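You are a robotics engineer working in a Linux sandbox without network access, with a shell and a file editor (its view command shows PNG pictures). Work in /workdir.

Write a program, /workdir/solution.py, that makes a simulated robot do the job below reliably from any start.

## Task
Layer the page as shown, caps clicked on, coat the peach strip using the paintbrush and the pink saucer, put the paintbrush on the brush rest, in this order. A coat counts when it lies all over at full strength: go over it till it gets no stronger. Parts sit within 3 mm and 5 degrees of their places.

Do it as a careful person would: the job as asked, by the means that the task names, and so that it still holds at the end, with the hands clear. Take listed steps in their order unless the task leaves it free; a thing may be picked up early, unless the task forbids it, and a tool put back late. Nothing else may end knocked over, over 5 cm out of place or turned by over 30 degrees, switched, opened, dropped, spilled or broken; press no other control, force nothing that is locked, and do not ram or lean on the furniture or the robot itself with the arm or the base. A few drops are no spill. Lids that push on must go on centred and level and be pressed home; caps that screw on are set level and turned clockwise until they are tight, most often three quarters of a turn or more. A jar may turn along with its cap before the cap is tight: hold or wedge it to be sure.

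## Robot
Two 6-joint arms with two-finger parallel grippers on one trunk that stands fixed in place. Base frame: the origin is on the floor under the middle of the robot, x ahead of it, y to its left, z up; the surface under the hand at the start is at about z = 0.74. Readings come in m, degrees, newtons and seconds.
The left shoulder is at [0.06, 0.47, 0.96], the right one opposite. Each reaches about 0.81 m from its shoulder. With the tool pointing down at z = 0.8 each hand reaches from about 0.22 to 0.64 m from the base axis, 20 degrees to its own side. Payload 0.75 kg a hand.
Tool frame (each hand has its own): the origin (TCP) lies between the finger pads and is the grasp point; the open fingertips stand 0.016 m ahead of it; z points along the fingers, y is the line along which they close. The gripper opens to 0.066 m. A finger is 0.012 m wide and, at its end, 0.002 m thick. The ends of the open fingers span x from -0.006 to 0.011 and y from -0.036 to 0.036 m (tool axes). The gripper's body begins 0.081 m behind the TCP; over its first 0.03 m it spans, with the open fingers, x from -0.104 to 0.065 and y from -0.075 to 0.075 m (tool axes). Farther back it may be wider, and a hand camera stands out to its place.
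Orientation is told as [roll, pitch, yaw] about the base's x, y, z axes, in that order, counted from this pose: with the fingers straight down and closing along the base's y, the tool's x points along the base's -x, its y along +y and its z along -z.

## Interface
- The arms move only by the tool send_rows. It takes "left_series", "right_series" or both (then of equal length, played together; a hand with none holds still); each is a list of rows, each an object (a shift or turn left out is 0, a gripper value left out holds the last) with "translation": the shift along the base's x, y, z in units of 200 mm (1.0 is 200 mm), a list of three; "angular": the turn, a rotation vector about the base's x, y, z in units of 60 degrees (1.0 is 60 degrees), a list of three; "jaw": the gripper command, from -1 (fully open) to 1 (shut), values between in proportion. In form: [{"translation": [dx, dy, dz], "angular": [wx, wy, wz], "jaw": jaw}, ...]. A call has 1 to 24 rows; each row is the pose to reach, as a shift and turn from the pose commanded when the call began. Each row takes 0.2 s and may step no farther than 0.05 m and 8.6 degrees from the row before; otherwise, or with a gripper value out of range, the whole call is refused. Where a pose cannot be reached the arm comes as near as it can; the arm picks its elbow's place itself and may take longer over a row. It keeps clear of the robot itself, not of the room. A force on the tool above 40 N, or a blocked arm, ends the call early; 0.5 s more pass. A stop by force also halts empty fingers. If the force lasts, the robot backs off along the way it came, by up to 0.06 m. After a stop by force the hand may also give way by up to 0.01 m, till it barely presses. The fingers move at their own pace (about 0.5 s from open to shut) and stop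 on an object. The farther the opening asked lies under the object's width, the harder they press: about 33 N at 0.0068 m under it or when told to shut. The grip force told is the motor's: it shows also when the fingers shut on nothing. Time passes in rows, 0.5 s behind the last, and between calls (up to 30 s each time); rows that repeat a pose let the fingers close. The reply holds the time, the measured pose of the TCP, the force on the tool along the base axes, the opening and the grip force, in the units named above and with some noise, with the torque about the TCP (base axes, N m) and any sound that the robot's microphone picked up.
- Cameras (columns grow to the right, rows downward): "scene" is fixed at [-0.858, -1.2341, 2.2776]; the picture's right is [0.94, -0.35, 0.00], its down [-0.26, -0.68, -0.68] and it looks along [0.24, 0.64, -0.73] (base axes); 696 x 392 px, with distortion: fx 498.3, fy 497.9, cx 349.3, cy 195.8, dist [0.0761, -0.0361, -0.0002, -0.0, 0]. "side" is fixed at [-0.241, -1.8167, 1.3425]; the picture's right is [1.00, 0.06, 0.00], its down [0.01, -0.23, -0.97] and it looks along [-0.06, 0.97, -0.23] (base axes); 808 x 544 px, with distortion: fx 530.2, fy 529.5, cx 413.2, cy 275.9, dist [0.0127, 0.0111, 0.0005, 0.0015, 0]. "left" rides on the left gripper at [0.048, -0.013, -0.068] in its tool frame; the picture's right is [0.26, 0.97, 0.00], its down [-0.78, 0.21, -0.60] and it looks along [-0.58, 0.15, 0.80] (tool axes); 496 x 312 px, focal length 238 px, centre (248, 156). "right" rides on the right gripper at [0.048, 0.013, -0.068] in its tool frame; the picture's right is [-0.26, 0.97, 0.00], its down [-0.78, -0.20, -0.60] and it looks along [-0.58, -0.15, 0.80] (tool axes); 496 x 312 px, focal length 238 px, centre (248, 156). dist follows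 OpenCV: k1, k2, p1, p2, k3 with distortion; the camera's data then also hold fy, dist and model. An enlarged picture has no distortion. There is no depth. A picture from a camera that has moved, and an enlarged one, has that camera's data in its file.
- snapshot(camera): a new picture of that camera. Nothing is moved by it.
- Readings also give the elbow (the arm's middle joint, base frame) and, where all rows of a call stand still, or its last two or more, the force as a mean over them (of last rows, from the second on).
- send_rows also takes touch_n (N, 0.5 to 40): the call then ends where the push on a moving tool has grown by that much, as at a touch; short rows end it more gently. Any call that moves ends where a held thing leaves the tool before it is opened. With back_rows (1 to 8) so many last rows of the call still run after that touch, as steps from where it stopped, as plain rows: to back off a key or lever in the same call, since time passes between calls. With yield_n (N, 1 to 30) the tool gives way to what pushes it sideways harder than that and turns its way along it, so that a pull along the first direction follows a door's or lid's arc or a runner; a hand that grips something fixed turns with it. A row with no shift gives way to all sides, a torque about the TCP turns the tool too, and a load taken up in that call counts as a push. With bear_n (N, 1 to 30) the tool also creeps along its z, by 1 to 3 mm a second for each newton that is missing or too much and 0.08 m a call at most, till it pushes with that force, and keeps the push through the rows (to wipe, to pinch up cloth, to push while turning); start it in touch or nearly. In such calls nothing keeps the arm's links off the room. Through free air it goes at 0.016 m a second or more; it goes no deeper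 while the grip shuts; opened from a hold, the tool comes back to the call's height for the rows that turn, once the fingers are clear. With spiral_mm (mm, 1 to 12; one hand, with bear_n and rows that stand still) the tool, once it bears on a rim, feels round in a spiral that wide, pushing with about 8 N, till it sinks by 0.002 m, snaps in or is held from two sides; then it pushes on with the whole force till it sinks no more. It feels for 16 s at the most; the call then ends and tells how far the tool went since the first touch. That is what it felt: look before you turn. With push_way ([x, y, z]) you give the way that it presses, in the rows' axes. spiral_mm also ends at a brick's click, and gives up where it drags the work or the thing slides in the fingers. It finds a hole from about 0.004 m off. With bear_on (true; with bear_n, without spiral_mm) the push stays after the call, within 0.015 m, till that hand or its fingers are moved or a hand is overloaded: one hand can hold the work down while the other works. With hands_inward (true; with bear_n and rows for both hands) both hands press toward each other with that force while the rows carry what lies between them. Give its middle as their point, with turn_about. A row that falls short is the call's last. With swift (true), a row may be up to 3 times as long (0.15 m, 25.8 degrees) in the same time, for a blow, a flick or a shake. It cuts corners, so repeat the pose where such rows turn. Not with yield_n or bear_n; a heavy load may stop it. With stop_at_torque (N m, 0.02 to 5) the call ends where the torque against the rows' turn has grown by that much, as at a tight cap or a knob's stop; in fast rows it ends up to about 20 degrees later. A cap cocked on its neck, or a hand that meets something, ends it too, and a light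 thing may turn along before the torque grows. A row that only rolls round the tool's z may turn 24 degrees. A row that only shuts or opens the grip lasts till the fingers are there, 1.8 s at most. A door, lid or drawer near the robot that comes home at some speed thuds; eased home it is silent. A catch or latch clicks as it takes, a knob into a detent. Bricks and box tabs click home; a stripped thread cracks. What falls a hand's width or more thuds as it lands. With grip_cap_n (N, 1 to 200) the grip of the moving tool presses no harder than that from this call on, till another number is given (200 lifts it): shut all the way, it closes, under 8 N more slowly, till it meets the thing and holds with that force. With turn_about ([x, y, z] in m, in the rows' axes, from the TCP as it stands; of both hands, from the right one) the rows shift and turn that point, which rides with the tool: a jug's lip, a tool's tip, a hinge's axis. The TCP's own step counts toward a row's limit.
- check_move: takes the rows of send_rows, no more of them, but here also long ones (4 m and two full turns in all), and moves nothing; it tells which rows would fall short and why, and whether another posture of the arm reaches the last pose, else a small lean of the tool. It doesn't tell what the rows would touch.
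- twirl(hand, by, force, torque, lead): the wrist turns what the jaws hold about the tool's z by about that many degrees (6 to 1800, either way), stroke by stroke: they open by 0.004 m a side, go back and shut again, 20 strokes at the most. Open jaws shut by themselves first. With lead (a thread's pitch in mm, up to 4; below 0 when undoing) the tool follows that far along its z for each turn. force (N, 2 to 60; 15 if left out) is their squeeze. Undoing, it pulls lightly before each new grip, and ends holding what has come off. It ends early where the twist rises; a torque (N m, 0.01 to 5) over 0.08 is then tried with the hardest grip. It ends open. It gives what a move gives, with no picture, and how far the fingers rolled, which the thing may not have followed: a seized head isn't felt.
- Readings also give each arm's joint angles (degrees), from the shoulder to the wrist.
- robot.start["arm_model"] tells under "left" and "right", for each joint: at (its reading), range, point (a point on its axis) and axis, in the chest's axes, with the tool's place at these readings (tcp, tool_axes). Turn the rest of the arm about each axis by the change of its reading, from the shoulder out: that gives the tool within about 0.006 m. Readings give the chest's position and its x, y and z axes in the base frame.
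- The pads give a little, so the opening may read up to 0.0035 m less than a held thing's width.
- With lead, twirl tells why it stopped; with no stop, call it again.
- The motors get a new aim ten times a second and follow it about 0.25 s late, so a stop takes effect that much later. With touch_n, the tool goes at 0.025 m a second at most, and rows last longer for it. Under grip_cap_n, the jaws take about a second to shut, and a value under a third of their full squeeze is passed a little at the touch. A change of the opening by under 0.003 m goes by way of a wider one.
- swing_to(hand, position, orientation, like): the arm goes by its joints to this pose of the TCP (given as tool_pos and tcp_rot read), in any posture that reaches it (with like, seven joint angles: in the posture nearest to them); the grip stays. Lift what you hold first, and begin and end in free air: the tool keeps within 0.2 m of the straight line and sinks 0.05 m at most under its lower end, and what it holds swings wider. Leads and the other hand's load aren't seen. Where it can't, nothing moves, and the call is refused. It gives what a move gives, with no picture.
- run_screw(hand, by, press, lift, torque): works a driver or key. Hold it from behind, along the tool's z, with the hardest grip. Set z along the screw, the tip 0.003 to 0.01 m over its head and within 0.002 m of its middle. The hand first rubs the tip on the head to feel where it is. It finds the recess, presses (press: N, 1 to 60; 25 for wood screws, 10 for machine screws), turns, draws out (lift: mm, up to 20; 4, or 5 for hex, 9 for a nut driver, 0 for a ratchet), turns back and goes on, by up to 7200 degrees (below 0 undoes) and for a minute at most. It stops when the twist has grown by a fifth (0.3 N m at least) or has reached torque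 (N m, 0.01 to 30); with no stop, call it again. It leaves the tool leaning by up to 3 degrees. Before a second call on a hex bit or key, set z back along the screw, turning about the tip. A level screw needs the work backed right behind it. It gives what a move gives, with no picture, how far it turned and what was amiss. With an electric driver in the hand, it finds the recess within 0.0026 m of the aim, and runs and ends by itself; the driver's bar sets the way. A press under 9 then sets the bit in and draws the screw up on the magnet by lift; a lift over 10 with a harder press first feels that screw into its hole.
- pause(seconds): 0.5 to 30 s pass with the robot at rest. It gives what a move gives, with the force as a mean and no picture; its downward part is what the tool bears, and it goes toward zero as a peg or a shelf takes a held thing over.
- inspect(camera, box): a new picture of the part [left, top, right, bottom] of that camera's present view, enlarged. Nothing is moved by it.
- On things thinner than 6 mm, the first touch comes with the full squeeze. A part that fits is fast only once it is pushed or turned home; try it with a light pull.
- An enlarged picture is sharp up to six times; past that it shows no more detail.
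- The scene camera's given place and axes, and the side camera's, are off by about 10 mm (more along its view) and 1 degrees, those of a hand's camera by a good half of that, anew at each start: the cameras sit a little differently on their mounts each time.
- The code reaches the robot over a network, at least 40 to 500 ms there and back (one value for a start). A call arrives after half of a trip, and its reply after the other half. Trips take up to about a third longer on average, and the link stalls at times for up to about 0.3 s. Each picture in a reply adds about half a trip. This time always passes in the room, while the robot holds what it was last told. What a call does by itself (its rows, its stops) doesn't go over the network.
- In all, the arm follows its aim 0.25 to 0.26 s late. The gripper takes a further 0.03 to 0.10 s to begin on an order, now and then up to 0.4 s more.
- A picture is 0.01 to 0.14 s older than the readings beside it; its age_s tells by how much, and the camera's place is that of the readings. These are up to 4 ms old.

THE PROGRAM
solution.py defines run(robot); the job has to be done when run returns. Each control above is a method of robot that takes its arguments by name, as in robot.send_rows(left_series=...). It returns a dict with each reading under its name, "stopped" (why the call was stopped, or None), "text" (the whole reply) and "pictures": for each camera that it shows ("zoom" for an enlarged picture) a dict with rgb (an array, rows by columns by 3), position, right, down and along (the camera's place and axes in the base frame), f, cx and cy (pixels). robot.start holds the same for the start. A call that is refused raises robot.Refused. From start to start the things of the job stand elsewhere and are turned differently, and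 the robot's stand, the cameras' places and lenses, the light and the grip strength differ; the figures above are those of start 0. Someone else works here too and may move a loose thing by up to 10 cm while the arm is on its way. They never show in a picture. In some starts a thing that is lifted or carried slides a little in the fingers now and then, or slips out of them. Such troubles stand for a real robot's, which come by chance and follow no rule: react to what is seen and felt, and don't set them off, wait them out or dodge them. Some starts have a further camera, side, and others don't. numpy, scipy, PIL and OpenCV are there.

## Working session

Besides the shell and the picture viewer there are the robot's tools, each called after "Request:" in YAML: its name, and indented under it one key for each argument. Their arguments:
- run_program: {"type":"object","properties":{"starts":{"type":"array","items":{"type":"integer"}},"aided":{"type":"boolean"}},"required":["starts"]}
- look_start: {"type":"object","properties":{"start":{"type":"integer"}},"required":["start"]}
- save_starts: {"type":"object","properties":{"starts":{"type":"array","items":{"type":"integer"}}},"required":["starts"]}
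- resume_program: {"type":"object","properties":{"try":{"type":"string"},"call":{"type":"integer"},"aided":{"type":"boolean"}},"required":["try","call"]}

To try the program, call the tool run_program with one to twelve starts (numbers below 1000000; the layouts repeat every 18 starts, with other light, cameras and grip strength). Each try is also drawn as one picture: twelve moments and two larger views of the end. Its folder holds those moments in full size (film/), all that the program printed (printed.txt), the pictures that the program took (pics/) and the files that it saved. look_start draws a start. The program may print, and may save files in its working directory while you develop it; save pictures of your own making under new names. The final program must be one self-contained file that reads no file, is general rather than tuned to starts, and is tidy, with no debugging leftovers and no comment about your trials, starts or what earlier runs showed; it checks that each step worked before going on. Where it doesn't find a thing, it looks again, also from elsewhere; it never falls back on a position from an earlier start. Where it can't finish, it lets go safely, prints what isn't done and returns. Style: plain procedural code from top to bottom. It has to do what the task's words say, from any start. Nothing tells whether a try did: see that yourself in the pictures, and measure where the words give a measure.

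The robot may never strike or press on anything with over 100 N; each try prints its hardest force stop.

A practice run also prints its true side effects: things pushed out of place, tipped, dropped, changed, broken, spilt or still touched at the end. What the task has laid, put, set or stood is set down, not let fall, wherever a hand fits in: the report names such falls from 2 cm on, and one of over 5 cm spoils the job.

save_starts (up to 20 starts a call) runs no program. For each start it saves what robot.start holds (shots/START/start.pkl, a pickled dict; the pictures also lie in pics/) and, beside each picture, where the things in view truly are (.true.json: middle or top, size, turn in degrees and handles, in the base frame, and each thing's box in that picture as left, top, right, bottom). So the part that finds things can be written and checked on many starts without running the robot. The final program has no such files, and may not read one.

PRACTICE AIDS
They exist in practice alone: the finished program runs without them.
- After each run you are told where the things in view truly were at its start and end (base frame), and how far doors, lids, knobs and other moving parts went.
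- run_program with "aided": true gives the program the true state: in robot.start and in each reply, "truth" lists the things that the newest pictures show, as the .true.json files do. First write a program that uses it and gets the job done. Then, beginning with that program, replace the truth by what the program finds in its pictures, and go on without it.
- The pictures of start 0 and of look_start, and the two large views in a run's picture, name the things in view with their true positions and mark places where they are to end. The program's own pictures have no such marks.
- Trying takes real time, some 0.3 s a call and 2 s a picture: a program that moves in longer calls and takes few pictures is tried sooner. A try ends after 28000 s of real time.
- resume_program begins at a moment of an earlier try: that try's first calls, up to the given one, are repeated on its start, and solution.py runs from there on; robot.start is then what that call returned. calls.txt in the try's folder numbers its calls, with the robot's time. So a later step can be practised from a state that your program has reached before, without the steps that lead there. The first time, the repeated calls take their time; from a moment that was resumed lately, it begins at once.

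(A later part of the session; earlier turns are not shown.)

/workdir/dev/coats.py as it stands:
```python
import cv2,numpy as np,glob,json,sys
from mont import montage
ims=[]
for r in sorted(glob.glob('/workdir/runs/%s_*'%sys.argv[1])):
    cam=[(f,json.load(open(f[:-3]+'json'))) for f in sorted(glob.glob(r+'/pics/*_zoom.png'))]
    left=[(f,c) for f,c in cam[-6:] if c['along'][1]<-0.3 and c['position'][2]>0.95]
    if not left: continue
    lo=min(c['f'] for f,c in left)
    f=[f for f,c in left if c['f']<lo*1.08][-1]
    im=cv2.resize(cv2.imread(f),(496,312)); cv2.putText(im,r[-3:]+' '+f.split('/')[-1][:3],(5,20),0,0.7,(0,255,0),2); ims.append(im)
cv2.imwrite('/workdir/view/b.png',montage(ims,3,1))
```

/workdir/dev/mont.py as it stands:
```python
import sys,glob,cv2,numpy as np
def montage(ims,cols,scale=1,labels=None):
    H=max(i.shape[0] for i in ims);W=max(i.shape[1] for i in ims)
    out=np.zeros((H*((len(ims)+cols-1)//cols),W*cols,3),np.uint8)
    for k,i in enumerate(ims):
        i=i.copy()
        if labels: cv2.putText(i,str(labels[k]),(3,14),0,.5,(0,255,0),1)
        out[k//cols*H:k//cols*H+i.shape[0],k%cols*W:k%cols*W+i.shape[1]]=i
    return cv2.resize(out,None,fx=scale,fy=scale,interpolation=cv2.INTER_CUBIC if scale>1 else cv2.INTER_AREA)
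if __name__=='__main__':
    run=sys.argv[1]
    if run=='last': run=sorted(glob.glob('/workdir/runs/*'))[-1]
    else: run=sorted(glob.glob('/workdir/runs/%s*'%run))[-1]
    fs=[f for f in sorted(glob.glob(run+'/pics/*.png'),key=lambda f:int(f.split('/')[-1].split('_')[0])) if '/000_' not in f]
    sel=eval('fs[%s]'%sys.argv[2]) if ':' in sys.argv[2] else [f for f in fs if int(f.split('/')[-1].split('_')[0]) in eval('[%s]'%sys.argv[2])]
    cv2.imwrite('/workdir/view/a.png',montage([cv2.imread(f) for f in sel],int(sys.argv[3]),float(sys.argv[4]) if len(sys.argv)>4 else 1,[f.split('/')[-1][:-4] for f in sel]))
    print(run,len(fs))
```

Request:
run_program:
  starts: [242,243,234,235,236,237,238,239,240,241,247,252]

```text
start 242: the program ran to its end; ended at 984 s after 440 calls; force stops 0; side effects: none; picture: runs/105_start242/film.png
truly, at the start (base frame, m): blue strip middle [0.44, 0.275, 0.763], turned -90.0 degrees; blue strip middle [0.44, -0.1, 0.763], turned -90.0 degrees; black strip middle [0.44, 0.355, 0.763], turned -90.0 degrees; black strip middle [0.44, 0.425, 0.763], turned -90.0 degrees; peach strip middle [0.44, 0.188, 0.763], turned -90.0 degrees; post cap middle [0.342, -0.16, 0.755], turned -129.0 degrees; post cap middle [0.609, -0.109, 0.746], turned -122.0 degrees; post cap middle [0.45, -0.047, 0.755], turned -80.0 degrees; post cap middle [0.611, -0.286, 0.746], turned -39.0 degrees; post cap middle [0.5, -0.435, 0.746], turned -55.0 degrees; post cap middle [0.442, -0.427, 0.746], turned 128.0 degrees; paintbrush middle [0.509, -0.177, 0.764], turned 2.0 degrees; pink saucer middle [0.523, -0.314, 0.755], turned 86.0 degrees; brush rest top [0.415, -0.185, 0.765], turned 90.0 degrees; journal with brass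 posts middle [0.44, 0.05, 0.765], turned -90.0 degrees; brown work board middle [0.44, 0.05, 0.755], turned -90.0 degrees
truly, at the end (base frame, m): blue strip middle [0.44, 0.09, 0.763], turned -90.0 degrees; blue strip middle [0.441, 0.011, 0.763], turned -90.0 degrees; black strip middle [0.44, 0.091, 0.767], turned -90.0 degrees; black strip middle [0.441, 0.01, 0.767], turned -90.0 degrees; peach strip middle [0.44, 0.05, 0.771], turned -90.0 degrees; post cap middle [0.354, 0.09, 0.776], turned -39.0 degrees; post cap middle [0.526, 0.05, 0.78], turned -6.0 degrees; post cap middle [0.526, 0.09, 0.776], turned -67.0 degrees; post cap middle [0.354, 0.05, 0.78], turned -145.0 degrees; post cap middle [0.526, 0.01, 0.776], turned 47.0 degrees; post cap middle [0.354, 0.01, 0.776], turned -150.0 degrees; paintbrush middle [0.416, -0.183, 0.771], turned 0.0 degrees; pink saucer middle [0.523, -0.314, 0.755], turned 86.0 degrees; brush rest top [0.415, -0.185, 0.765], turned 90.0 degrees; paintbrush bristles middle [0.52, -0.184, 0.772], turned to 0.1 degrees (shut -45.0, open 45.0)
truly, parts that move: paintbrush bristles turns from -45 (shut) to 45 (open) degrees: 0.1 at the start, -18 to 0.1 on the way, 0.1 at the end

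start 243: the program ran to its end; ended at 1188 s after 567 calls; force stops 0; side effects: none; picture: runs/105_start243/film.png
truly, at the start (base frame, m): blue strip middle [0.44, 0.325, 0.763], turned -90.0 degrees; blue strip middle [0.44, -0.05, 0.763], turned -90.0 degrees; black strip middle [0.44, 0.405, 0.763], turned -90.0 degrees; black strip middle [0.44, 0.475, 0.763], turned -90.0 degrees; peach strip middle [0.44, 0.238, 0.763], turned -90.0 degrees; post cap middle [0.583, -0.092, 0.755], turned 61.0 degrees; post cap middle [0.302, 0.048, 0.755], turned 56.0 degrees; post cap middle [0.316, -0.366, 0.746], turned 112.0 degrees; post cap middle [0.258, -0.305, 0.746], turned 6.0 degrees; post cap middle [0.431, -0.181, 0.755], turned -144.0 degrees; post cap middle [0.528, -0.142, 0.755], turned 1.0 degrees; paintbrush middle [0.48, -0.097, 0.768], turned -91.0 degrees; pink saucer middle [0.543, -0.258, 0.755], turned -5.0 degrees; brush rest top [0.415, -0.135, 0.765], turned 90.0 degrees; journal with brass posts middle [0.44, 0.1, 0.765], turned -90.0 degrees; brown work board middle [0.44, 0.1, 0.755], turned -90.0 degrees
truly, at the end (base frame, m): blue strip middle [0.441, 0.139, 0.763], turned -90.0 degrees; blue strip middle [0.44, 0.06, 0.763], turned -90.0 degrees; black strip middle [0.441, 0.14, 0.767], turned -90.0 degrees; black strip middle [0.44, 0.06, 0.767], turned -90.0 degrees; peach strip middle [0.439, 0.1, 0.771], turned -90.0 degrees; post cap middle [0.354, 0.14, 0.776], turned 107.0 degrees; post cap middle [0.526, 0.14, 0.776], turned 18.0 degrees; post cap middle [0.354, 0.1, 0.78], turned 83.0 degrees; post cap middle [0.526, 0.1, 0.78], turned 97.0 degrees; post cap middle [0.526, 0.06, 0.776],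 turned -131.0 degrees; post cap middle [0.354, 0.06, 0.776], turned 31.0 degrees; paintbrush middle [0.415, -0.136, 0.771], turned 0.0 degrees; pink saucer middle [0.543, -0.258, 0.755], turned -5.0 degrees; brush rest top [0.415, -0.135, 0.765], turned 90.0 degrees; paintbrush bristles middle [0.52, -0.137, 0.772], turned to 0.1 degrees (shut -45.0, open 45.0); journal with brass posts middle [0.44, 0.1, 0.765], turned -90.0 degrees
truly, parts that move: paintbrush bristles turns from -45 (shut) to 45 (open) degrees: -1.2 at the start, -21.3 to 0.1 on the way, 0.1 at the end

start 234: the program ran to its end; ended at 937 s after 504 calls; force stops 0; side effects: none; picture: runs/105_start234/film.png
truly, at the start (base frame, m): blue strip middle [0.44, 0.275, 0.763], turned -90.0 degrees; blue strip middle [0.44, -0.1, 0.763], turned -90.0 degrees; black strip middle [0.44, 0.355, 0.763], turned -90.0 degrees; black strip middle [0.44, 0.425, 0.763], turned -90.0 degrees; peach strip middle [0.44, 0.188, 0.763], turned -90.0 degrees; post cap middle [0.461, -0.264, 0.755], turned 53.0 degrees; post cap middle [0.576, -0.062, 0.755], turned -141.0 degrees; post cap middle [0.49, -0.226, 0.755], turned -106.0 degrees; post cap middle [0.407, -0.405, 0.746], turned 103.0 degrees; paintbrush middle [0.514, -0.193, 0.769], turned 171.0 degrees; pink saucer middle [0.496, -0.38, 0.753], turned 12.0 degrees; brush rest top [0.415, -0.185, 0.765], turned 90.0 degrees; journal with brass posts middle [0.44, 0.05, 0.765], turned -90.0 degrees; brown work board middle [0.44, 0.05, 0.755], turned -90.0 degrees; paintbrush bristles middle [0.41, -0.177, 0.773], turned to 0.1 degrees (shut -45.0, open 45.0)
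truly, at the end (base frame, m): blue strip middle [0.439, 0.091, 0.763], turned -90.0 degrees; blue strip middle [0.439, 0.011, 0.763], turned -90.0 degrees; black strip middle [0.439, 0.09, 0.767], turned -90.0 degrees; black strip middle [0.439, 0.011, 0.767], turned -90.0 degrees; peach strip middle [0.44, 0.051, 0.771], turned -90.0 degrees; post cap middle [0.353, 0.011, 0.776], turned 83.0 degrees; post cap middle [0.525, 0.091, 0.776], turned -48.0 degrees; post cap middle [0.525, 0.011, 0.776], turned -24.0 degrees; post cap middle [0.353, 0.051, 0.78], turned 27.0 degrees; post cap middle [0.353, 0.091, 0.776], turned -18.0 degrees; post cap middle [0.525, 0.051, 0.78], turned 171.0 degrees; paintbrush middle [0.414, -0.185, 0.77], turned 0.0 degrees; pink saucer middle [0.497, -0.381, 0.753], turned 11.0 degrees; brush rest top [0.415, -0.185, 0.765], turned 90.0 degrees; paintbrush bristles middle [0.519, -0.185, 0.771], turned to 0.1 degrees (shut -45.0, open 45.0)
truly, parts that move: paintbrush bristles turns from -45 (shut) to 45 (open) degrees: 0.1 at the start, -17.7 to 24.3 on the way, 0.1 at the end

start 235: the program ran to its end; ended at 643 s after 389 calls; force stops 0; side effects: none; picture: runs/105_start235/film.png
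truly, at the start (base frame, m): blue strip middle [0.49, 0.225, 0.763], turned -90.0 degrees; blue strip middle [0.49, -0.15, 0.763], turned -90.0 degrees; black strip middle [0.49, 0.305, 0.763], turned -90.0 degrees; black strip middle [0.49, 0.375, 0.763], turned -90.0 degrees; peach strip middle [0.49, 0.138, 0.763], turned -90.0 degrees; post cap middle [0.586, -0.211, 0.755], turned -135.0 degrees; post cap middle [0.389, -0.484, 0.746], turned 69.0 degrees; post cap middle [0.484, -0.098, 0.755], turned 112.0 degrees; post cap middle [0.322, -0.239, 0.746], turned -135.0 degrees; post cap middle [0.589, -0.256, 0.755], turned -31.0 degrees; post cap middle [0.333, -0.177, 0.747], turned -97.0 degrees; paintbrush middle [0.467, -0.235, 0.77], turned 0.0 degrees; pink saucer middle [0.575, -0.388, 0.755], turned -132.0 degrees; brush rest top [0.465, -0.235, 0.765], turned 90.0 degrees; journal with brass posts middle [0.49, 0.0, 0.765], turned -90.0 degrees; paintbrush bristles middle [0.572, -0.235, 0.771], turned to 0.1 degrees (shut -45.0, open 45.0)
truly, at the end (base frame, m): blue strip middle [0.489, 0.04, 0.763], turned -90.0 degrees; blue strip middle [0.489, -0.041, 0.763], turned -90.0 degrees; black strip middle [0.489, 0.039, 0.767], turned -90.0 degrees; black strip middle [0.489, -0.041, 0.767], turned -90.0 degrees; peach strip middle [0.489, 0.0, 0.771], turned -90.0 degrees; post cap middle [0.403, 0.04, 0.776], turned -107.0 degrees; post cap middle [0.575, -0.04, 0.776], turned -173.0 degrees; post cap middle [0.575, 0.04, 0.776], turned 155.0 degrees; post cap middle [0.403, -0.04, 0.776], turned -63.0 degrees; post cap middle [0.575, 0.0, 0.78], turned -84.0 degrees; post cap middle [0.403, 0.0, 0.78], turned -162.0 degrees; paintbrush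 middle [0.465, -0.234, 0.77], turned 0.0 degrees; pink saucer middle [0.575, -0.388, 0.755], turned -132.0 degrees; brush rest top [0.465, -0.235, 0.765], turned 90.0 degrees
truly, parts that move: paintbrush bristles turns from -45 (shut) to 45 (open) degrees: 0.1 at the start, -15.3 to 0.1 on the way, 0.1 at the end

start 236: the program ran to its end; ended at 1152 s after 504 calls; force stops 0; side effects: none; picture: runs/105_start236/film.png
truly, at the start (base frame, m): blue strip middle [0.49, 0.225, 0.763], turned -90.0 degrees; blue strip middle [0.49, -0.15, 0.763], turned -90.0 degrees; black strip middle [0.49, 0.305, 0.763], turned -90.0 degrees; black strip middle [0.49, 0.375, 0.763], turned -90.0 degrees; peach strip middle [0.49, 0.138, 0.763], turned -90.0 degrees; post cap middle [0.347, 0.003, 0.755], turned 123.0 degrees; post cap middle [0.363, -0.404, 0.755], turned -13.0 degrees; post cap middle [0.506, -0.407, 0.755], turned -1.0 degrees; post cap middle [0.639, -0.155, 0.755], turned -166.0 degrees; post cap middle [0.322, -0.111, 0.746], turned 43.0 degrees; post cap middle [0.442, -0.213, 0.755], turned -42.0 degrees; paintbrush middle [0.401, -0.204, 0.764], turned -145.0 degrees; pink saucer middle [0.616, -0.378, 0.755], turned 93.0 degrees; brush rest top [0.465, -0.235, 0.765], turned 90.0 degrees; paintbrush bristles middle [0.316, -0.264, 0.749], turned to 0.1 degrees (shut -45.0, open 45.0); journal with brass posts middle [0.49, 0.0, 0.765], turned -90.0 degrees
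truly, at the end (base frame, m): blue strip middle [0.489, 0.04, 0.763], turned -90.0 degrees; blue strip middle [0.49, -0.04, 0.763], turned -90.0 degrees; black strip middle [0.489, -0.04, 0.767], turned -90.0 degrees; black strip middle [0.49, 0.04, 0.767], turned -90.0 degrees; peach strip middle [0.489, 0.001, 0.771], turned -90.0 degrees; post cap middle [0.576, 0.04, 0.776], turned 156.0 degrees; post cap middle [0.576, 0.0, 0.78], turned 50.0 degrees; post cap middle [0.404, -0.04, 0.776], turned 41.0 degrees; post cap middle [0.404, 0.0, 0.78], turned -148.0 degrees; post cap middle [0.576, -0.04, 0.776], turned 87.0 degrees; post cap middle [0.404, 0.04, 0.776], turned 40.0 degrees; paintbrush middle [0.465, -0.235, 0.77], turned -1.0 degrees; pink saucer middle [0.616, -0.378, 0.755], turned 92.0 degrees; brush rest top [0.465, -0.235, 0.765], turned 90.0 degrees; paintbrush bristles middle [0.57, -0.236, 0.771], turned to 0.1 degrees (shut -45.0, open 45.0)
truly, parts that move: paintbrush bristles turns from -45 (shut) to 45 (open) degrees: 0.1 at the start, -19.5 to 0.1 on the way, 0.1 at the end

start 237: the program ran to its end; ended at 1034 s after 557 calls; force stops 0; side effects: none; picture: runs/105_start237/film.png
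truly, at the start (base frame, m): blue strip middle [0.54, 0.275, 0.763], turned -90.0 degrees; blue strip middle [0.54, -0.1, 0.763], turned -90.0 degrees; black strip middle [0.54, 0.355, 0.763], turned -90.0 degrees; black strip middle [0.54, 0.425, 0.763], turned -90.0 degrees; peach strip middle [0.54, 0.188, 0.763], turned -90.0 degrees; post cap middle [0.545, -0.157, 0.755], turned 103.0 degrees; post cap middle [0.36, -0.288, 0.746], turned 61.0 degrees; post cap middle [0.416, -0.14, 0.755], turned 175.0 degrees; post cap middle [0.621, -0.222, 0.755], turned -116.0 degrees; paintbrush middle [0.517, -0.187, 0.756], turned -36.0 degrees; pink saucer middle [0.665, -0.299, 0.755], turned 25.0 degrees; brush rest top [0.515, -0.185, 0.765], turned 90.0 degrees; journal with brass posts middle [0.54, 0.05, 0.765], turned -90.0 degrees; brown work board middle [0.54, 0.05, 0.755], turned -90.0 degrees
truly, at the end (base frame, m): blue strip middle [0.54, 0.09, 0.763], turned -90.0 degrees; blue strip middle [0.54, 0.01, 0.763], turned -90.0 degrees; black strip middle [0.539, 0.09, 0.767], turned -90.0 degrees; black strip middle [0.54, 0.01, 0.767], turned -90.0 degrees; peach strip middle [0.539, 0.051, 0.771], turned -90.0 degrees; post cap middle [0.454, 0.05, 0.78], turned 150.0 degrees; post cap middle [0.626, 0.05, 0.78], turned -15.0 degrees; post cap middle [0.626, 0.01, 0.776], turned 167.0 degrees; post cap middle [0.454, 0.09, 0.776], turned 76.0 degrees; post cap middle [0.626, 0.09, 0.776], turned 173.0 degrees; post cap middle [0.454, 0.01, 0.776], turned -76.0 degrees; paintbrush middle [0.513, -0.186, 0.77], turned 1.0 degrees; pink saucer middle [0.666, -0.298, 0.755], turned 25.0 degrees; brush rest top [0.515, -0.185, 0.765], turned 90.0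 degrees
truly, parts that move: paintbrush bristles turns from -45 (shut) to 45 (open) degrees: 0.1 at the start, -0.1 to 26.5 on the way, -0.1 at the end

start 238: the program ran to its end; ended at 809 s after 444 calls; force stops 0; side effects: none; picture: runs/105_start238/film.png
truly, at the start (base frame, m): blue strip middle [0.54, 0.175, 0.763], turned -90.0 degrees; blue strip middle [0.54, -0.2, 0.763], turned -90.0 degrees; black strip middle [0.54, 0.255, 0.763], turned -90.0 degrees; black strip middle [0.54, 0.325, 0.763], turned -90.0 degrees; peach strip middle [0.54, 0.088, 0.763], turned -90.0 degrees; post cap middle [0.402, -0.341, 0.755], turned 114.0 degrees; post cap middle [0.608, -0.264, 0.755], turned -167.0 degrees; post cap middle [0.354, -0.07, 0.746], turned -26.0 degrees; post cap middle [0.571, -0.253, 0.755], turned 94.0 degrees; post cap middle [0.443, -0.146, 0.755], turned -25.0 degrees; post cap middle [0.407, -0.379, 0.755], turned -78.0 degrees; paintbrush middle [0.517, -0.285, 0.77], turned 0.0 degrees; pink saucer middle [0.682, -0.378, 0.755], turned -63.0 degrees; brush rest top [0.515, -0.285, 0.765], turned 90.0 degrees; journal with brass posts middle [0.54, -0.05, 0.765], turned -90.0 degrees; brown work board middle [0.54, -0.05, 0.755], turned -90.0 degrees
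truly, at the end (base frame, m): blue strip middle [0.54, -0.011, 0.763], turned -90.0 degrees; blue strip middle [0.54, -0.09, 0.763], turned -90.0 degrees; black strip middle [0.54, -0.09, 0.767], turned -90.0 degrees; black strip middle [0.539, -0.011, 0.767], turned -90.0 degrees; peach strip middle [0.539, -0.05, 0.771], turned -90.0 degrees; post cap middle [0.454, -0.01, 0.776], turned -172.0 degrees; post cap middle [0.454, -0.05, 0.78], turned 145.0 degrees; post cap middle [0.626, -0.01, 0.776], turned -100.0 degrees; post cap middle [0.626, -0.05, 0.78], turned -162.0 degrees; post cap middle [0.626, -0.09, 0.776], turned -77.0 degrees; post cap middle [0.454, -0.09, 0.776], turned -4.0 degrees; paintbrush middle [0.516, -0.284, 0.77], turned -1.0 degrees; pink saucer middle [0.682, -0.378, 0.755], turned -63.0 degrees; brush rest top [0.515, -0.285, 0.765], turned 90.0 degrees; paintbrush bristles middle [0.621, -0.285, 0.771], turned to 0.1 degrees (shut -45.0, open 45.0)
truly, parts that move: paintbrush bristles turns from -45 (shut) to 45 (open) degrees: 0.1 at the start, -17 to 0.1 on the way, 0.1 at the end

start 239: the program ran to its end; ended at 985 s after 481 calls; force stops 0; side effects: none; picture: runs/105_start239/film.png
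truly, at the start (base frame, m): blue strip middle [0.49, 0.325, 0.763], turned -90.0 degrees; blue strip middle [0.49, -0.05, 0.763], turned -90.0 degrees; black strip middle [0.49, 0.405, 0.763], turned -90.0 degrees; black strip middle [0.49, 0.475, 0.763], turned -90.0 degrees; peach strip middle [0.49, 0.238, 0.763], turned -90.0 degrees; post cap middle [0.35, -0.151, 0.755], turned -38.0 degrees; post cap middle [0.459, -0.158, 0.755], turned 164.0 degrees; post cap middle [0.345, -0.277, 0.755], turned -168.0 degrees; post cap middle [0.635, -0.116, 0.755], turned 89.0 degrees; post cap middle [0.476, 0.0, 0.755], turned -128.0 degrees; paintbrush middle [0.573, -0.145, 0.756], turned -141.0 degrees; pink saucer middle [0.522, -0.335, 0.752], turned 40.0 degrees; brush rest top [0.465, -0.135, 0.765], turned 90.0 degrees; journal with brass posts middle [0.49, 0.1, 0.765], turned -90.0 degrees; brown work board middle [0.49, 0.1, 0.755], turned -90.0 degrees; paintbrush bristles middle [0.491, -0.211, 0.754], turned to 0.1 degrees (shut -45.0, open 45.0)
truly, at the end (base frame, m): blue strip middle [0.49, 0.141, 0.763], turned -90.0 degrees; blue strip middle [0.489, 0.06, 0.763], turned -90.0 degrees; black strip middle [0.49, 0.14, 0.767], turned -90.0 degrees; black strip middle [0.49, 0.06, 0.767], turned -90.0 degrees; peach strip middle [0.489, 0.1, 0.771], turned -91.0 degrees; post cap middle [0.575, 0.06, 0.776], turned -13.0 degrees; post cap middle [0.404, 0.14, 0.776], turned -175.0 degrees; post cap middle [0.403, 0.1, 0.78], turned -114.0 degrees; post cap middle [0.403, 0.06, 0.776], turned -139.0 degrees; post cap middle [0.575, 0.1, 0.78], turned 167.0 degrees; post cap middle [0.576, 0.14, 0.776], turned -141.0 degrees; paintbrush middle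 [0.465, -0.133, 0.771], turned -1.0 degrees; pink saucer middle [0.523, -0.336, 0.752], turned 39.0 degrees; brush rest top [0.465, -0.135, 0.765], turned 90.0 degrees
truly, parts that move: paintbrush bristles turns from -45 (shut) to 45 (open) degrees: 0.1 at the start, -13.3 to 0.1 on the way, 0.1 at the end

start 240: the program ran to its end; ended at 749 s after 424 calls; force stops 0; side effects: none; picture: runs/105_start240/film.png
truly, at the start (base frame, m): blue strip middle [0.49, 0.225, 0.763], turned -90.0 degrees; blue strip middle [0.49, -0.15, 0.763], turned -90.0 degrees; black strip middle [0.49, 0.305, 0.763], turned -90.0 degrees; black strip middle [0.49, 0.375, 0.763], turned -90.0 degrees; peach strip middle [0.49, 0.138, 0.763], turned -90.0 degrees; post cap middle [0.325, -0.012, 0.746], turned 132.0 degrees; post cap middle [0.351, -0.262, 0.755], turned 68.0 degrees; post cap middle [0.482, -0.477, 0.746], turned -177.0 degrees; post cap middle [0.361, -0.354, 0.755], turned 15.0 degrees; post cap middle [0.469, -0.222, 0.755], turned 47.0 degrees; post cap middle [0.376, -0.481, 0.746], turned -81.0 degrees; paintbrush middle [0.449, -0.259, 0.761], turned 94.0 degrees; pink saucer middle [0.596, -0.29, 0.755], turned 135.0 degrees; brush rest top [0.465, -0.235, 0.765], turned 90.0 degrees; paintbrush bristles middle [0.442, -0.155, 0.771], turned to 0.1 degrees (shut -45.0, open 45.0); journal with brass posts middle [0.49, 0.0, 0.765], turned -90.0 degrees
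truly, at the end (base frame, m): blue strip middle [0.49, 0.039, 0.763], turned -90.0 degrees; blue strip middle [0.49, -0.04, 0.763], turned -90.0 degrees; black strip middle [0.489, 0.039, 0.767], turned -90.0 degrees; black strip middle [0.489, -0.04, 0.767], turned -90.0 degrees; peach strip middle [0.489, 0.0, 0.771], turned -90.0 degrees; post cap middle [0.575, 0.039, 0.776], turned 69.0 degrees; post cap middle [0.403, -0.041, 0.776], turned 144.0 degrees; post cap middle [0.403, 0.039, 0.776], turned -89.0 degrees; post cap middle [0.403, -0.001, 0.78], turned 123.0 degrees; post cap middle [0.575, -0.041, 0.776], turned 116.0 degrees; post cap middle [0.575, -0.001, 0.78], turned 10.0 degrees; paintbrush middle [0.466, -0.234, 0.77], turned 0.0 degrees; pink saucer middle [0.596, -0.29, 0.755], turned 135.0 degrees; brush rest top [0.465, -0.235, 0.765], turned 90.0 degrees
truly, parts that move: paintbrush bristles turns from -45 (shut) to 45 (open) degrees: 0.1 at the start, -25.7 to 0.1 on the way, 0.1 at the end

start 241: the program ran to its end; ended at 863 s after 458 calls; force stops 0; side effects: none; picture: runs/105_start241/film.png
truly, at the start (base frame, m): blue strip middle [0.44, 0.225, 0.763], turned -90.0 degrees; blue strip middle [0.44, -0.15, 0.763], turned -90.0 degrees; black strip middle [0.44, 0.305, 0.763], turned -90.0 degrees; black strip middle [0.44, 0.375, 0.763], turned -90.0 degrees; peach strip middle [0.44, 0.138, 0.763], turned -90.0 degrees; post cap middle [0.282, -0.367, 0.746], turned -81.0 degrees; post cap middle [0.27, -0.086, 0.746], turned 153.0 degrees; post cap middle [0.435, -0.28, 0.755], turned 103.0 degrees; post cap middle [0.501, -0.371, 0.755], turned -179.0 degrees; post cap middle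 [0.258, -0.231, 0.746], turned 174.0 degrees; paintbrush middle [0.507, -0.238, 0.768], turned -178.0 degrees; pink saucer middle [0.536, -0.257, 0.755], turned -26.0 degrees; brush rest top [0.415, -0.235, 0.765], turned 90.0 degrees; paintbrush bristles middle [0.403, -0.242, 0.774], turned to 0.1 degrees (shut -45.0, open 45.0); journal with brass posts middle [0.44, 0.0, 0.765], turned -90.0 degrees; brown work board middle [0.44, 0.0, 0.755], turned -90.0 degrees
truly, at the end (base frame, m): blue strip middle [0.44, 0.04, 0.763], turned -90.0 degrees; blue strip middle [0.44, -0.04, 0.763], turned -90.0 degrees; black strip middle [0.44, 0.04, 0.767], turned -90.0 degrees; black strip middle [0.44, -0.041, 0.767], turned -90.0 degrees; peach strip middle [0.439, -0.001, 0.771], turned -90.0 degrees; post cap middle [0.354, -0.001, 0.78], turned -142.0 degrees; post cap middle [0.526, 0.0, 0.78], turned -30.0 degrees; post cap middle [0.526, 0.04, 0.776], turned -121.0 degrees; post cap middle [0.354, 0.039, 0.776], turned 164.0 degrees; post cap middle [0.526, -0.04, 0.776], turned -103.0 degrees; post cap middle [0.354, -0.041, 0.776], turned 89.0 degrees; paintbrush middle [0.415, -0.234, 0.77], turned 0.0 degrees; pink saucer middle [0.536, -0.257, 0.755], turned -26.0 degrees; brush rest top [0.415, -0.235, 0.765], turned 90.0 degrees; paintbrush bristles middle [0.52, -0.235, 0.771], turned to 0.1 degrees (shut -45.0, open 45.0)
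truly, parts that move: paintbrush bristles turns from -45 (shut) to 45 (open) degrees: 0.1 at the start, -22.4 to 0.1 on the way, 0.1 at the end

start 247: the program ran to its end; ended at 946 s after 503 calls; force stops 0; side effects: none; picture: runs/105_start247/film.png
truly, at the start (base frame, m): blue strip middle [0.54, 0.375, 0.763], turned -90.0 degrees; blue strip middle [0.54, 0.0, 0.763], turned -90.0 degrees; black strip middle [0.54, 0.455, 0.763], turned -90.0 degrees; black strip middle [0.54, 0.525, 0.763], turned -90.0 degrees; peach strip middle [0.54, 0.288, 0.763], turned -90.0 degrees; post cap middle [0.364, 0.009, 0.746], turned 94.0 degrees; post cap middle [0.425, -0.262, 0.755], turned 142.0 degrees; post cap middle [0.362, 0.115, 0.746], turned -33.0 degrees; post cap middle [0.431, -0.106, 0.755], turned 98.0 degrees; paintbrush middle [0.482, -0.06, 0.768], turned -38.0 degrees; pink saucer middle [0.573, -0.202, 0.755], turned -112.0 degrees; brush rest top [0.515, -0.085, 0.765], turned 90.0 degrees; journal with brass posts middle [0.54, 0.15, 0.765], turned -90.0 degrees; brown work board middle [0.54, 0.15, 0.755], turned -90.0 degrees; paintbrush bristles middle [0.564, -0.125, 0.764], turned to -0.3 degrees (shut -45.0, open 45.0)
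truly, at the end (base frame, m): blue strip middle [0.539, 0.189, 0.763], turned -90.0 degrees; blue strip middle [0.539, 0.109, 0.763], turned -90.0 degrees; black strip middle [0.54, 0.189, 0.767], turned -90.0 degrees; black strip middle [0.54, 0.109, 0.767], turned -90.0 degrees; peach strip middle [0.539, 0.149, 0.771], turned -90.0 degrees; post cap middle [0.454, 0.149, 0.78], turned -58.0 degrees; post cap middle [0.626, 0.189, 0.776], turned 98.0 degrees; post cap middle [0.626, 0.149, 0.78], turned -127.0 degrees; post cap middle [0.626, 0.109, 0.776], turned 30.0 degrees; post cap middle [0.454, 0.189, 0.776], turned 74.0 degrees; post cap middle [0.454, 0.109, 0.776], turned 170.0 degrees; paintbrush middle [0.516, -0.085, 0.77], turned -1.0 degrees; pink saucer middle [0.572, -0.203, 0.755], turned -112.0 degrees; brush rest top [0.515, -0.085, 0.765], turned 90.0 degrees; journal with brass posts middle [0.54, 0.149, 0.765], turned -90.0 degrees
truly, parts that move: paintbrush bristles turns from -45 (shut) to 45 (open) degrees: -0.3 at the start, -18.5 to 0.1 on the way, 0.1 at the end

start 252: the program ran to its end; ended at 825 s after 471 calls; force stops 0; side effects: none; picture: runs/105_start252/film.png
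truly, at the start (base frame, m): blue strip middle [0.44, 0.275, 0.763], turned -90.0 degrees; blue strip middle [0.44, -0.1, 0.763], turned -90.0 degrees; black strip middle [0.44, 0.355, 0.763], turned -90.0 degrees; black strip middle [0.44, 0.425, 0.763], turned -90.0 degrees; peach strip middle [0.44, 0.188, 0.763], turned -90.0 degrees; post cap middle [0.461, -0.264, 0.755], turned 53.0 degrees; post cap middle [0.576, -0.062, 0.755], turned -141.0 degrees; post cap middle [0.569, -0.196, 0.755], turned -89.0 degrees; post cap middle [0.283, 0.088, 0.747], turned 86.0 degrees; post cap middle [0.49, -0.226, 0.755], turned -106.0 degrees; post cap middle [0.407, -0.405, 0.746], turned 103.0 degrees; paintbrush middle [0.514, -0.193, 0.769], turned 171.0 degrees; pink saucer middle [0.496, -0.38, 0.753], turned 12.0 degrees; brush rest top [0.415, -0.185, 0.765], turned 90.0 degrees; paintbrush bristles middle [0.41, -0.177, 0.773], turned to 0.1 degrees (shut -45.0, open 45.0); journal with brass posts middle [0.44, 0.05, 0.765], turned -90.0 degrees
truly, at the end (base frame, m): blue strip middle [0.439, 0.091, 0.763], turned -90.0 degrees; blue strip middle [0.44, 0.011, 0.763], turned -90.0 degrees; black strip middle [0.44, 0.09, 0.767], turned -90.0 degrees; black strip middle [0.44, 0.01, 0.767], turned -90.0 degrees; peach strip middle [0.44, 0.05, 0.771], turned -90.0 degrees; post cap middle [0.354, 0.01, 0.776], turned 84.0 degrees; post cap middle [0.526, 0.09, 0.776], turned -50.0 degrees; post cap middle [0.526, 0.01, 0.776], turned -26.0 degrees; post cap middle [0.354, 0.05, 0.78], turned 118.0 degrees; post cap middle [0.354, 0.09, 0.776], turned -14.0 degrees; post cap middle [0.526, 0.05, 0.78], turned -176.0 degrees; paintbrush middle [0.415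, -0.185, 0.771], turned 0.0 degrees; pink saucer middle [0.497, -0.381, 0.753], turned 11.0 degrees; brush rest top [0.415, -0.185, 0.765], turned 90.0 degrees; paintbrush bristles middle [0.52, -0.185, 0.772], turned to 0.1 degrees (shut -45.0, open 45.0)
truly, parts that move: paintbrush bristles turns from -45 (shut) to 45 (open) degrees: 0.1 at the start, -26.3 to 0.1 on the way, 0.1 at the end
```

```bash
cd /workdir; for d in runs/105_*; do echo $d $(wc -c < $d/printed.txt) $(cat $d/printed.txt | head -3) $(cmp $d/solution.py solution.py && echo same); done; cd dev; python coats.py 105; cd ..; grep -nE "open\(|pickle|truth|import |print\(|#" solution.py | grep -v "# ------"; wc -l solution.py; tail -3 runs/105_start252/calls.txt
```

```text
runs/105_start234 0 same
runs/105_start235 0 same
runs/105_start236 0 same
runs/105_start237 0 same
runs/105_start238 0 same
runs/105_start239 0 same
runs/105_start240 0 same
runs/105_start241 0 same
runs/105_start242 0 same
runs/105_start243 0 same
runs/105_start247 0 same
runs/105_start252 0 same
7:import re
8:from itertools import product
10:import cv2
11:import numpy as np
12:from scipy.ndimage import map_coordinates, maximum_filter1d, uniform_filter1d
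13:from scipy.spatial.transform import Rotation
1625:    print("A cap is on its post and has been pressed, but without a click.")
1983:    print("The coat may not be at full strength everywhere.")
2059:        print("Stopped: %s. Not done: %s." % (trouble, "; ".join(step[0] for step in steps)))
2063:        print("The arms are not drawn back: %s." % trouble)
2063 solution.py
469 820.7 s send_rows
470 820.8 s snapshot
471 825.1 s send_rows
```

View /workdir/view/b.png

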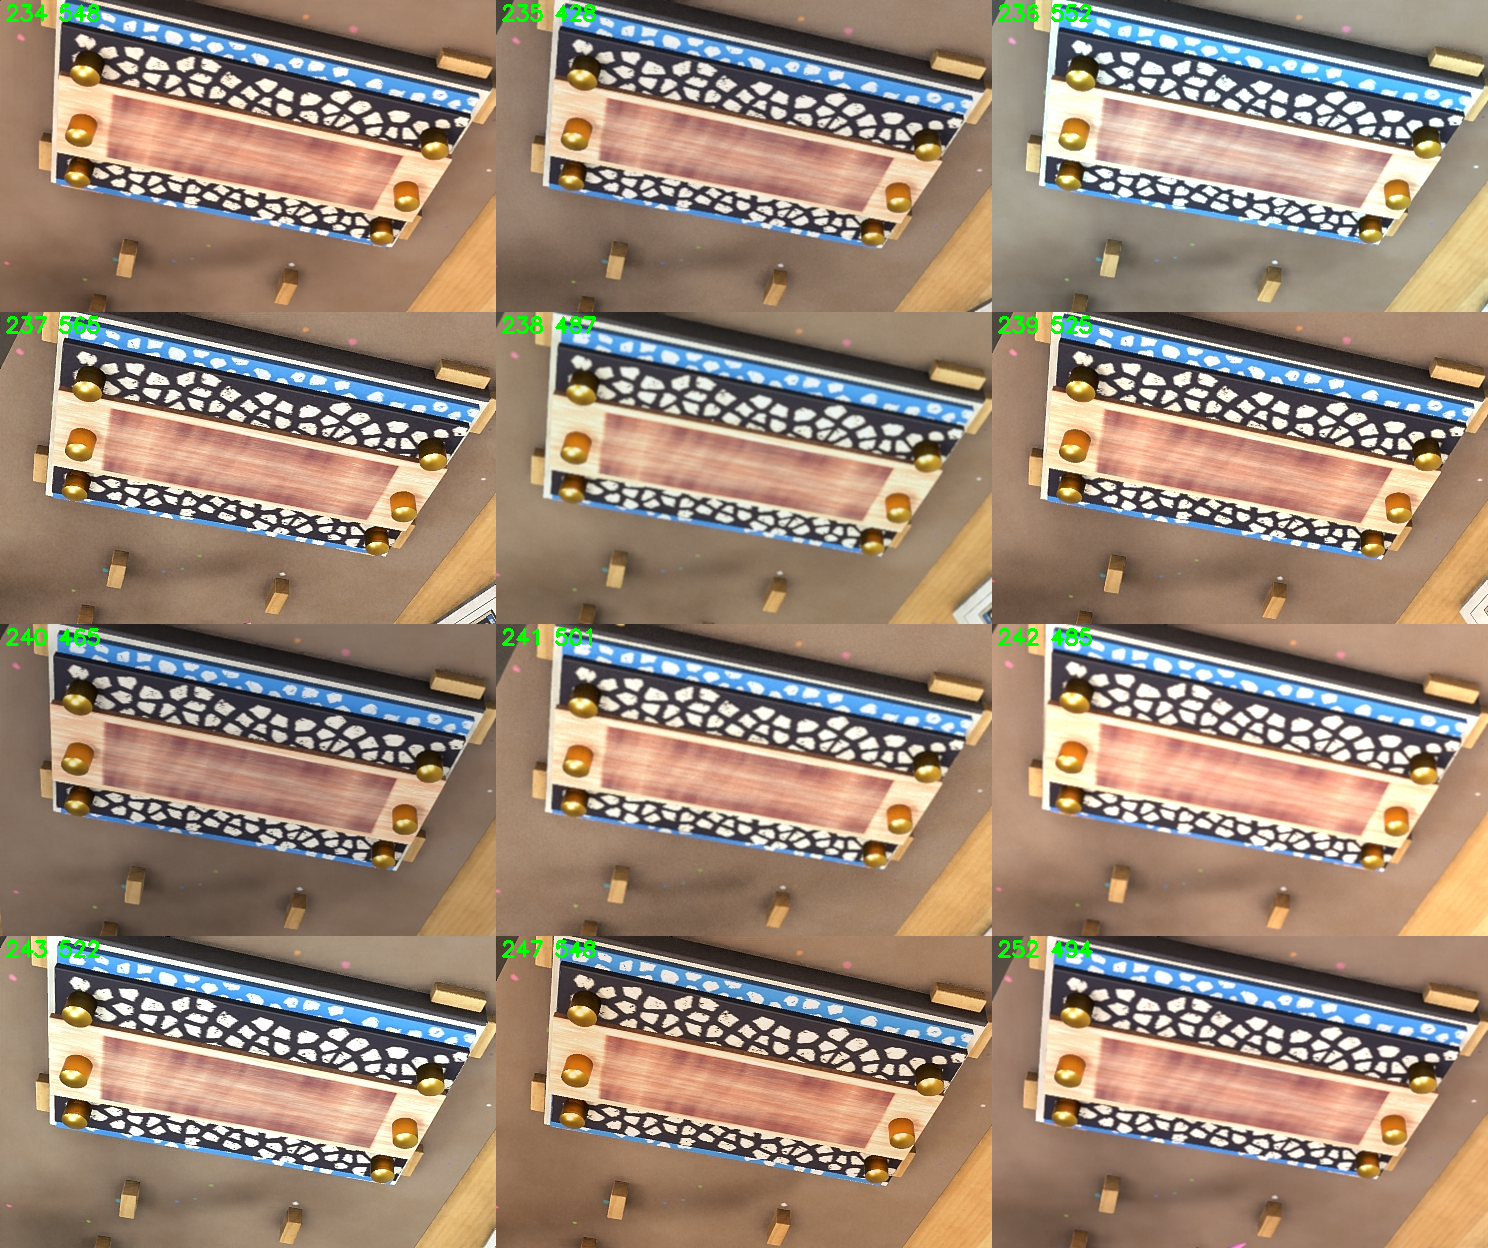

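View /workdir/runs/105_start252/film.png

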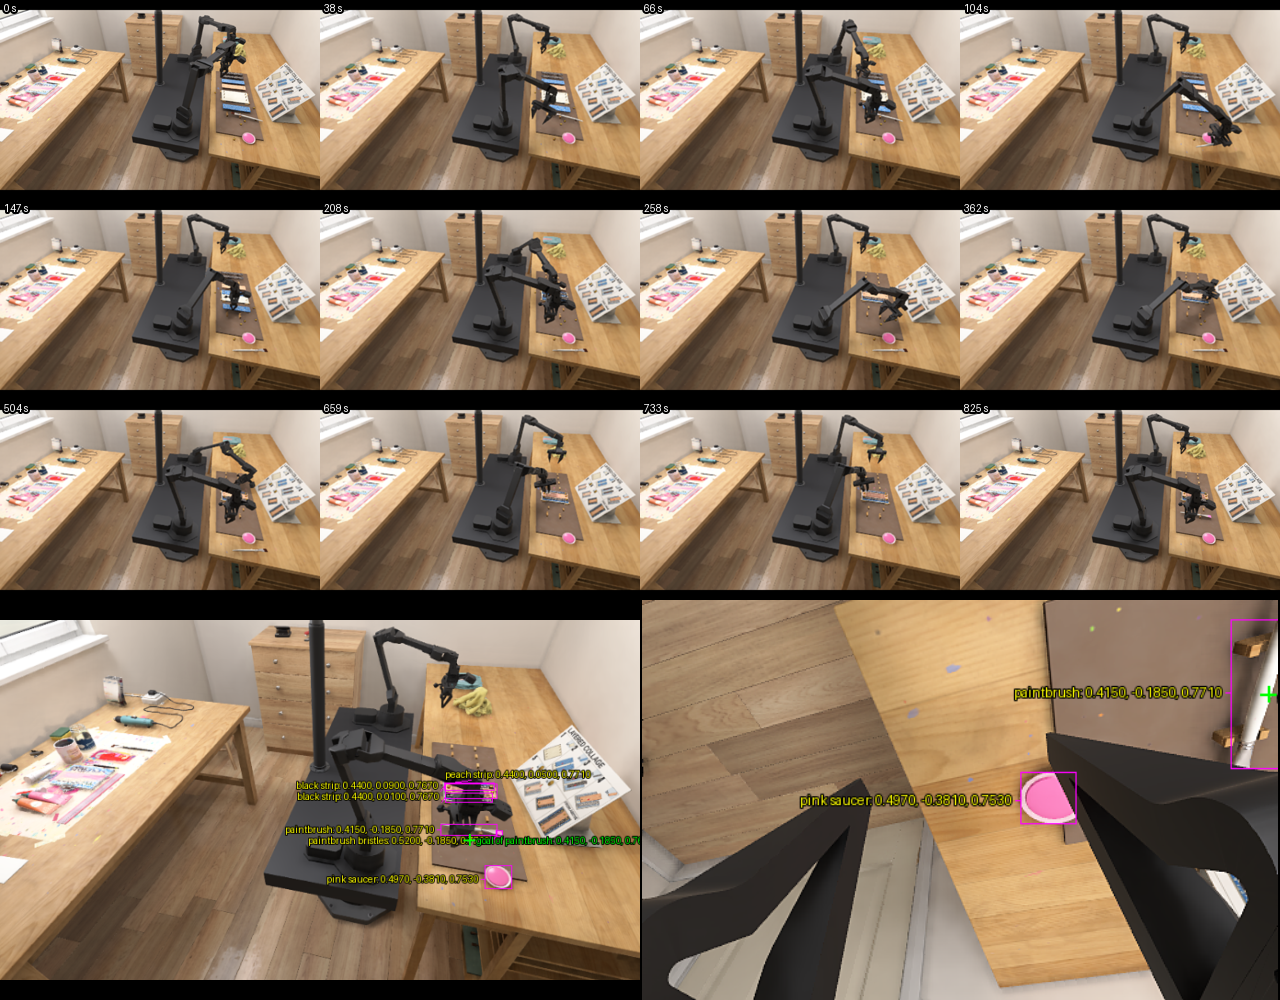

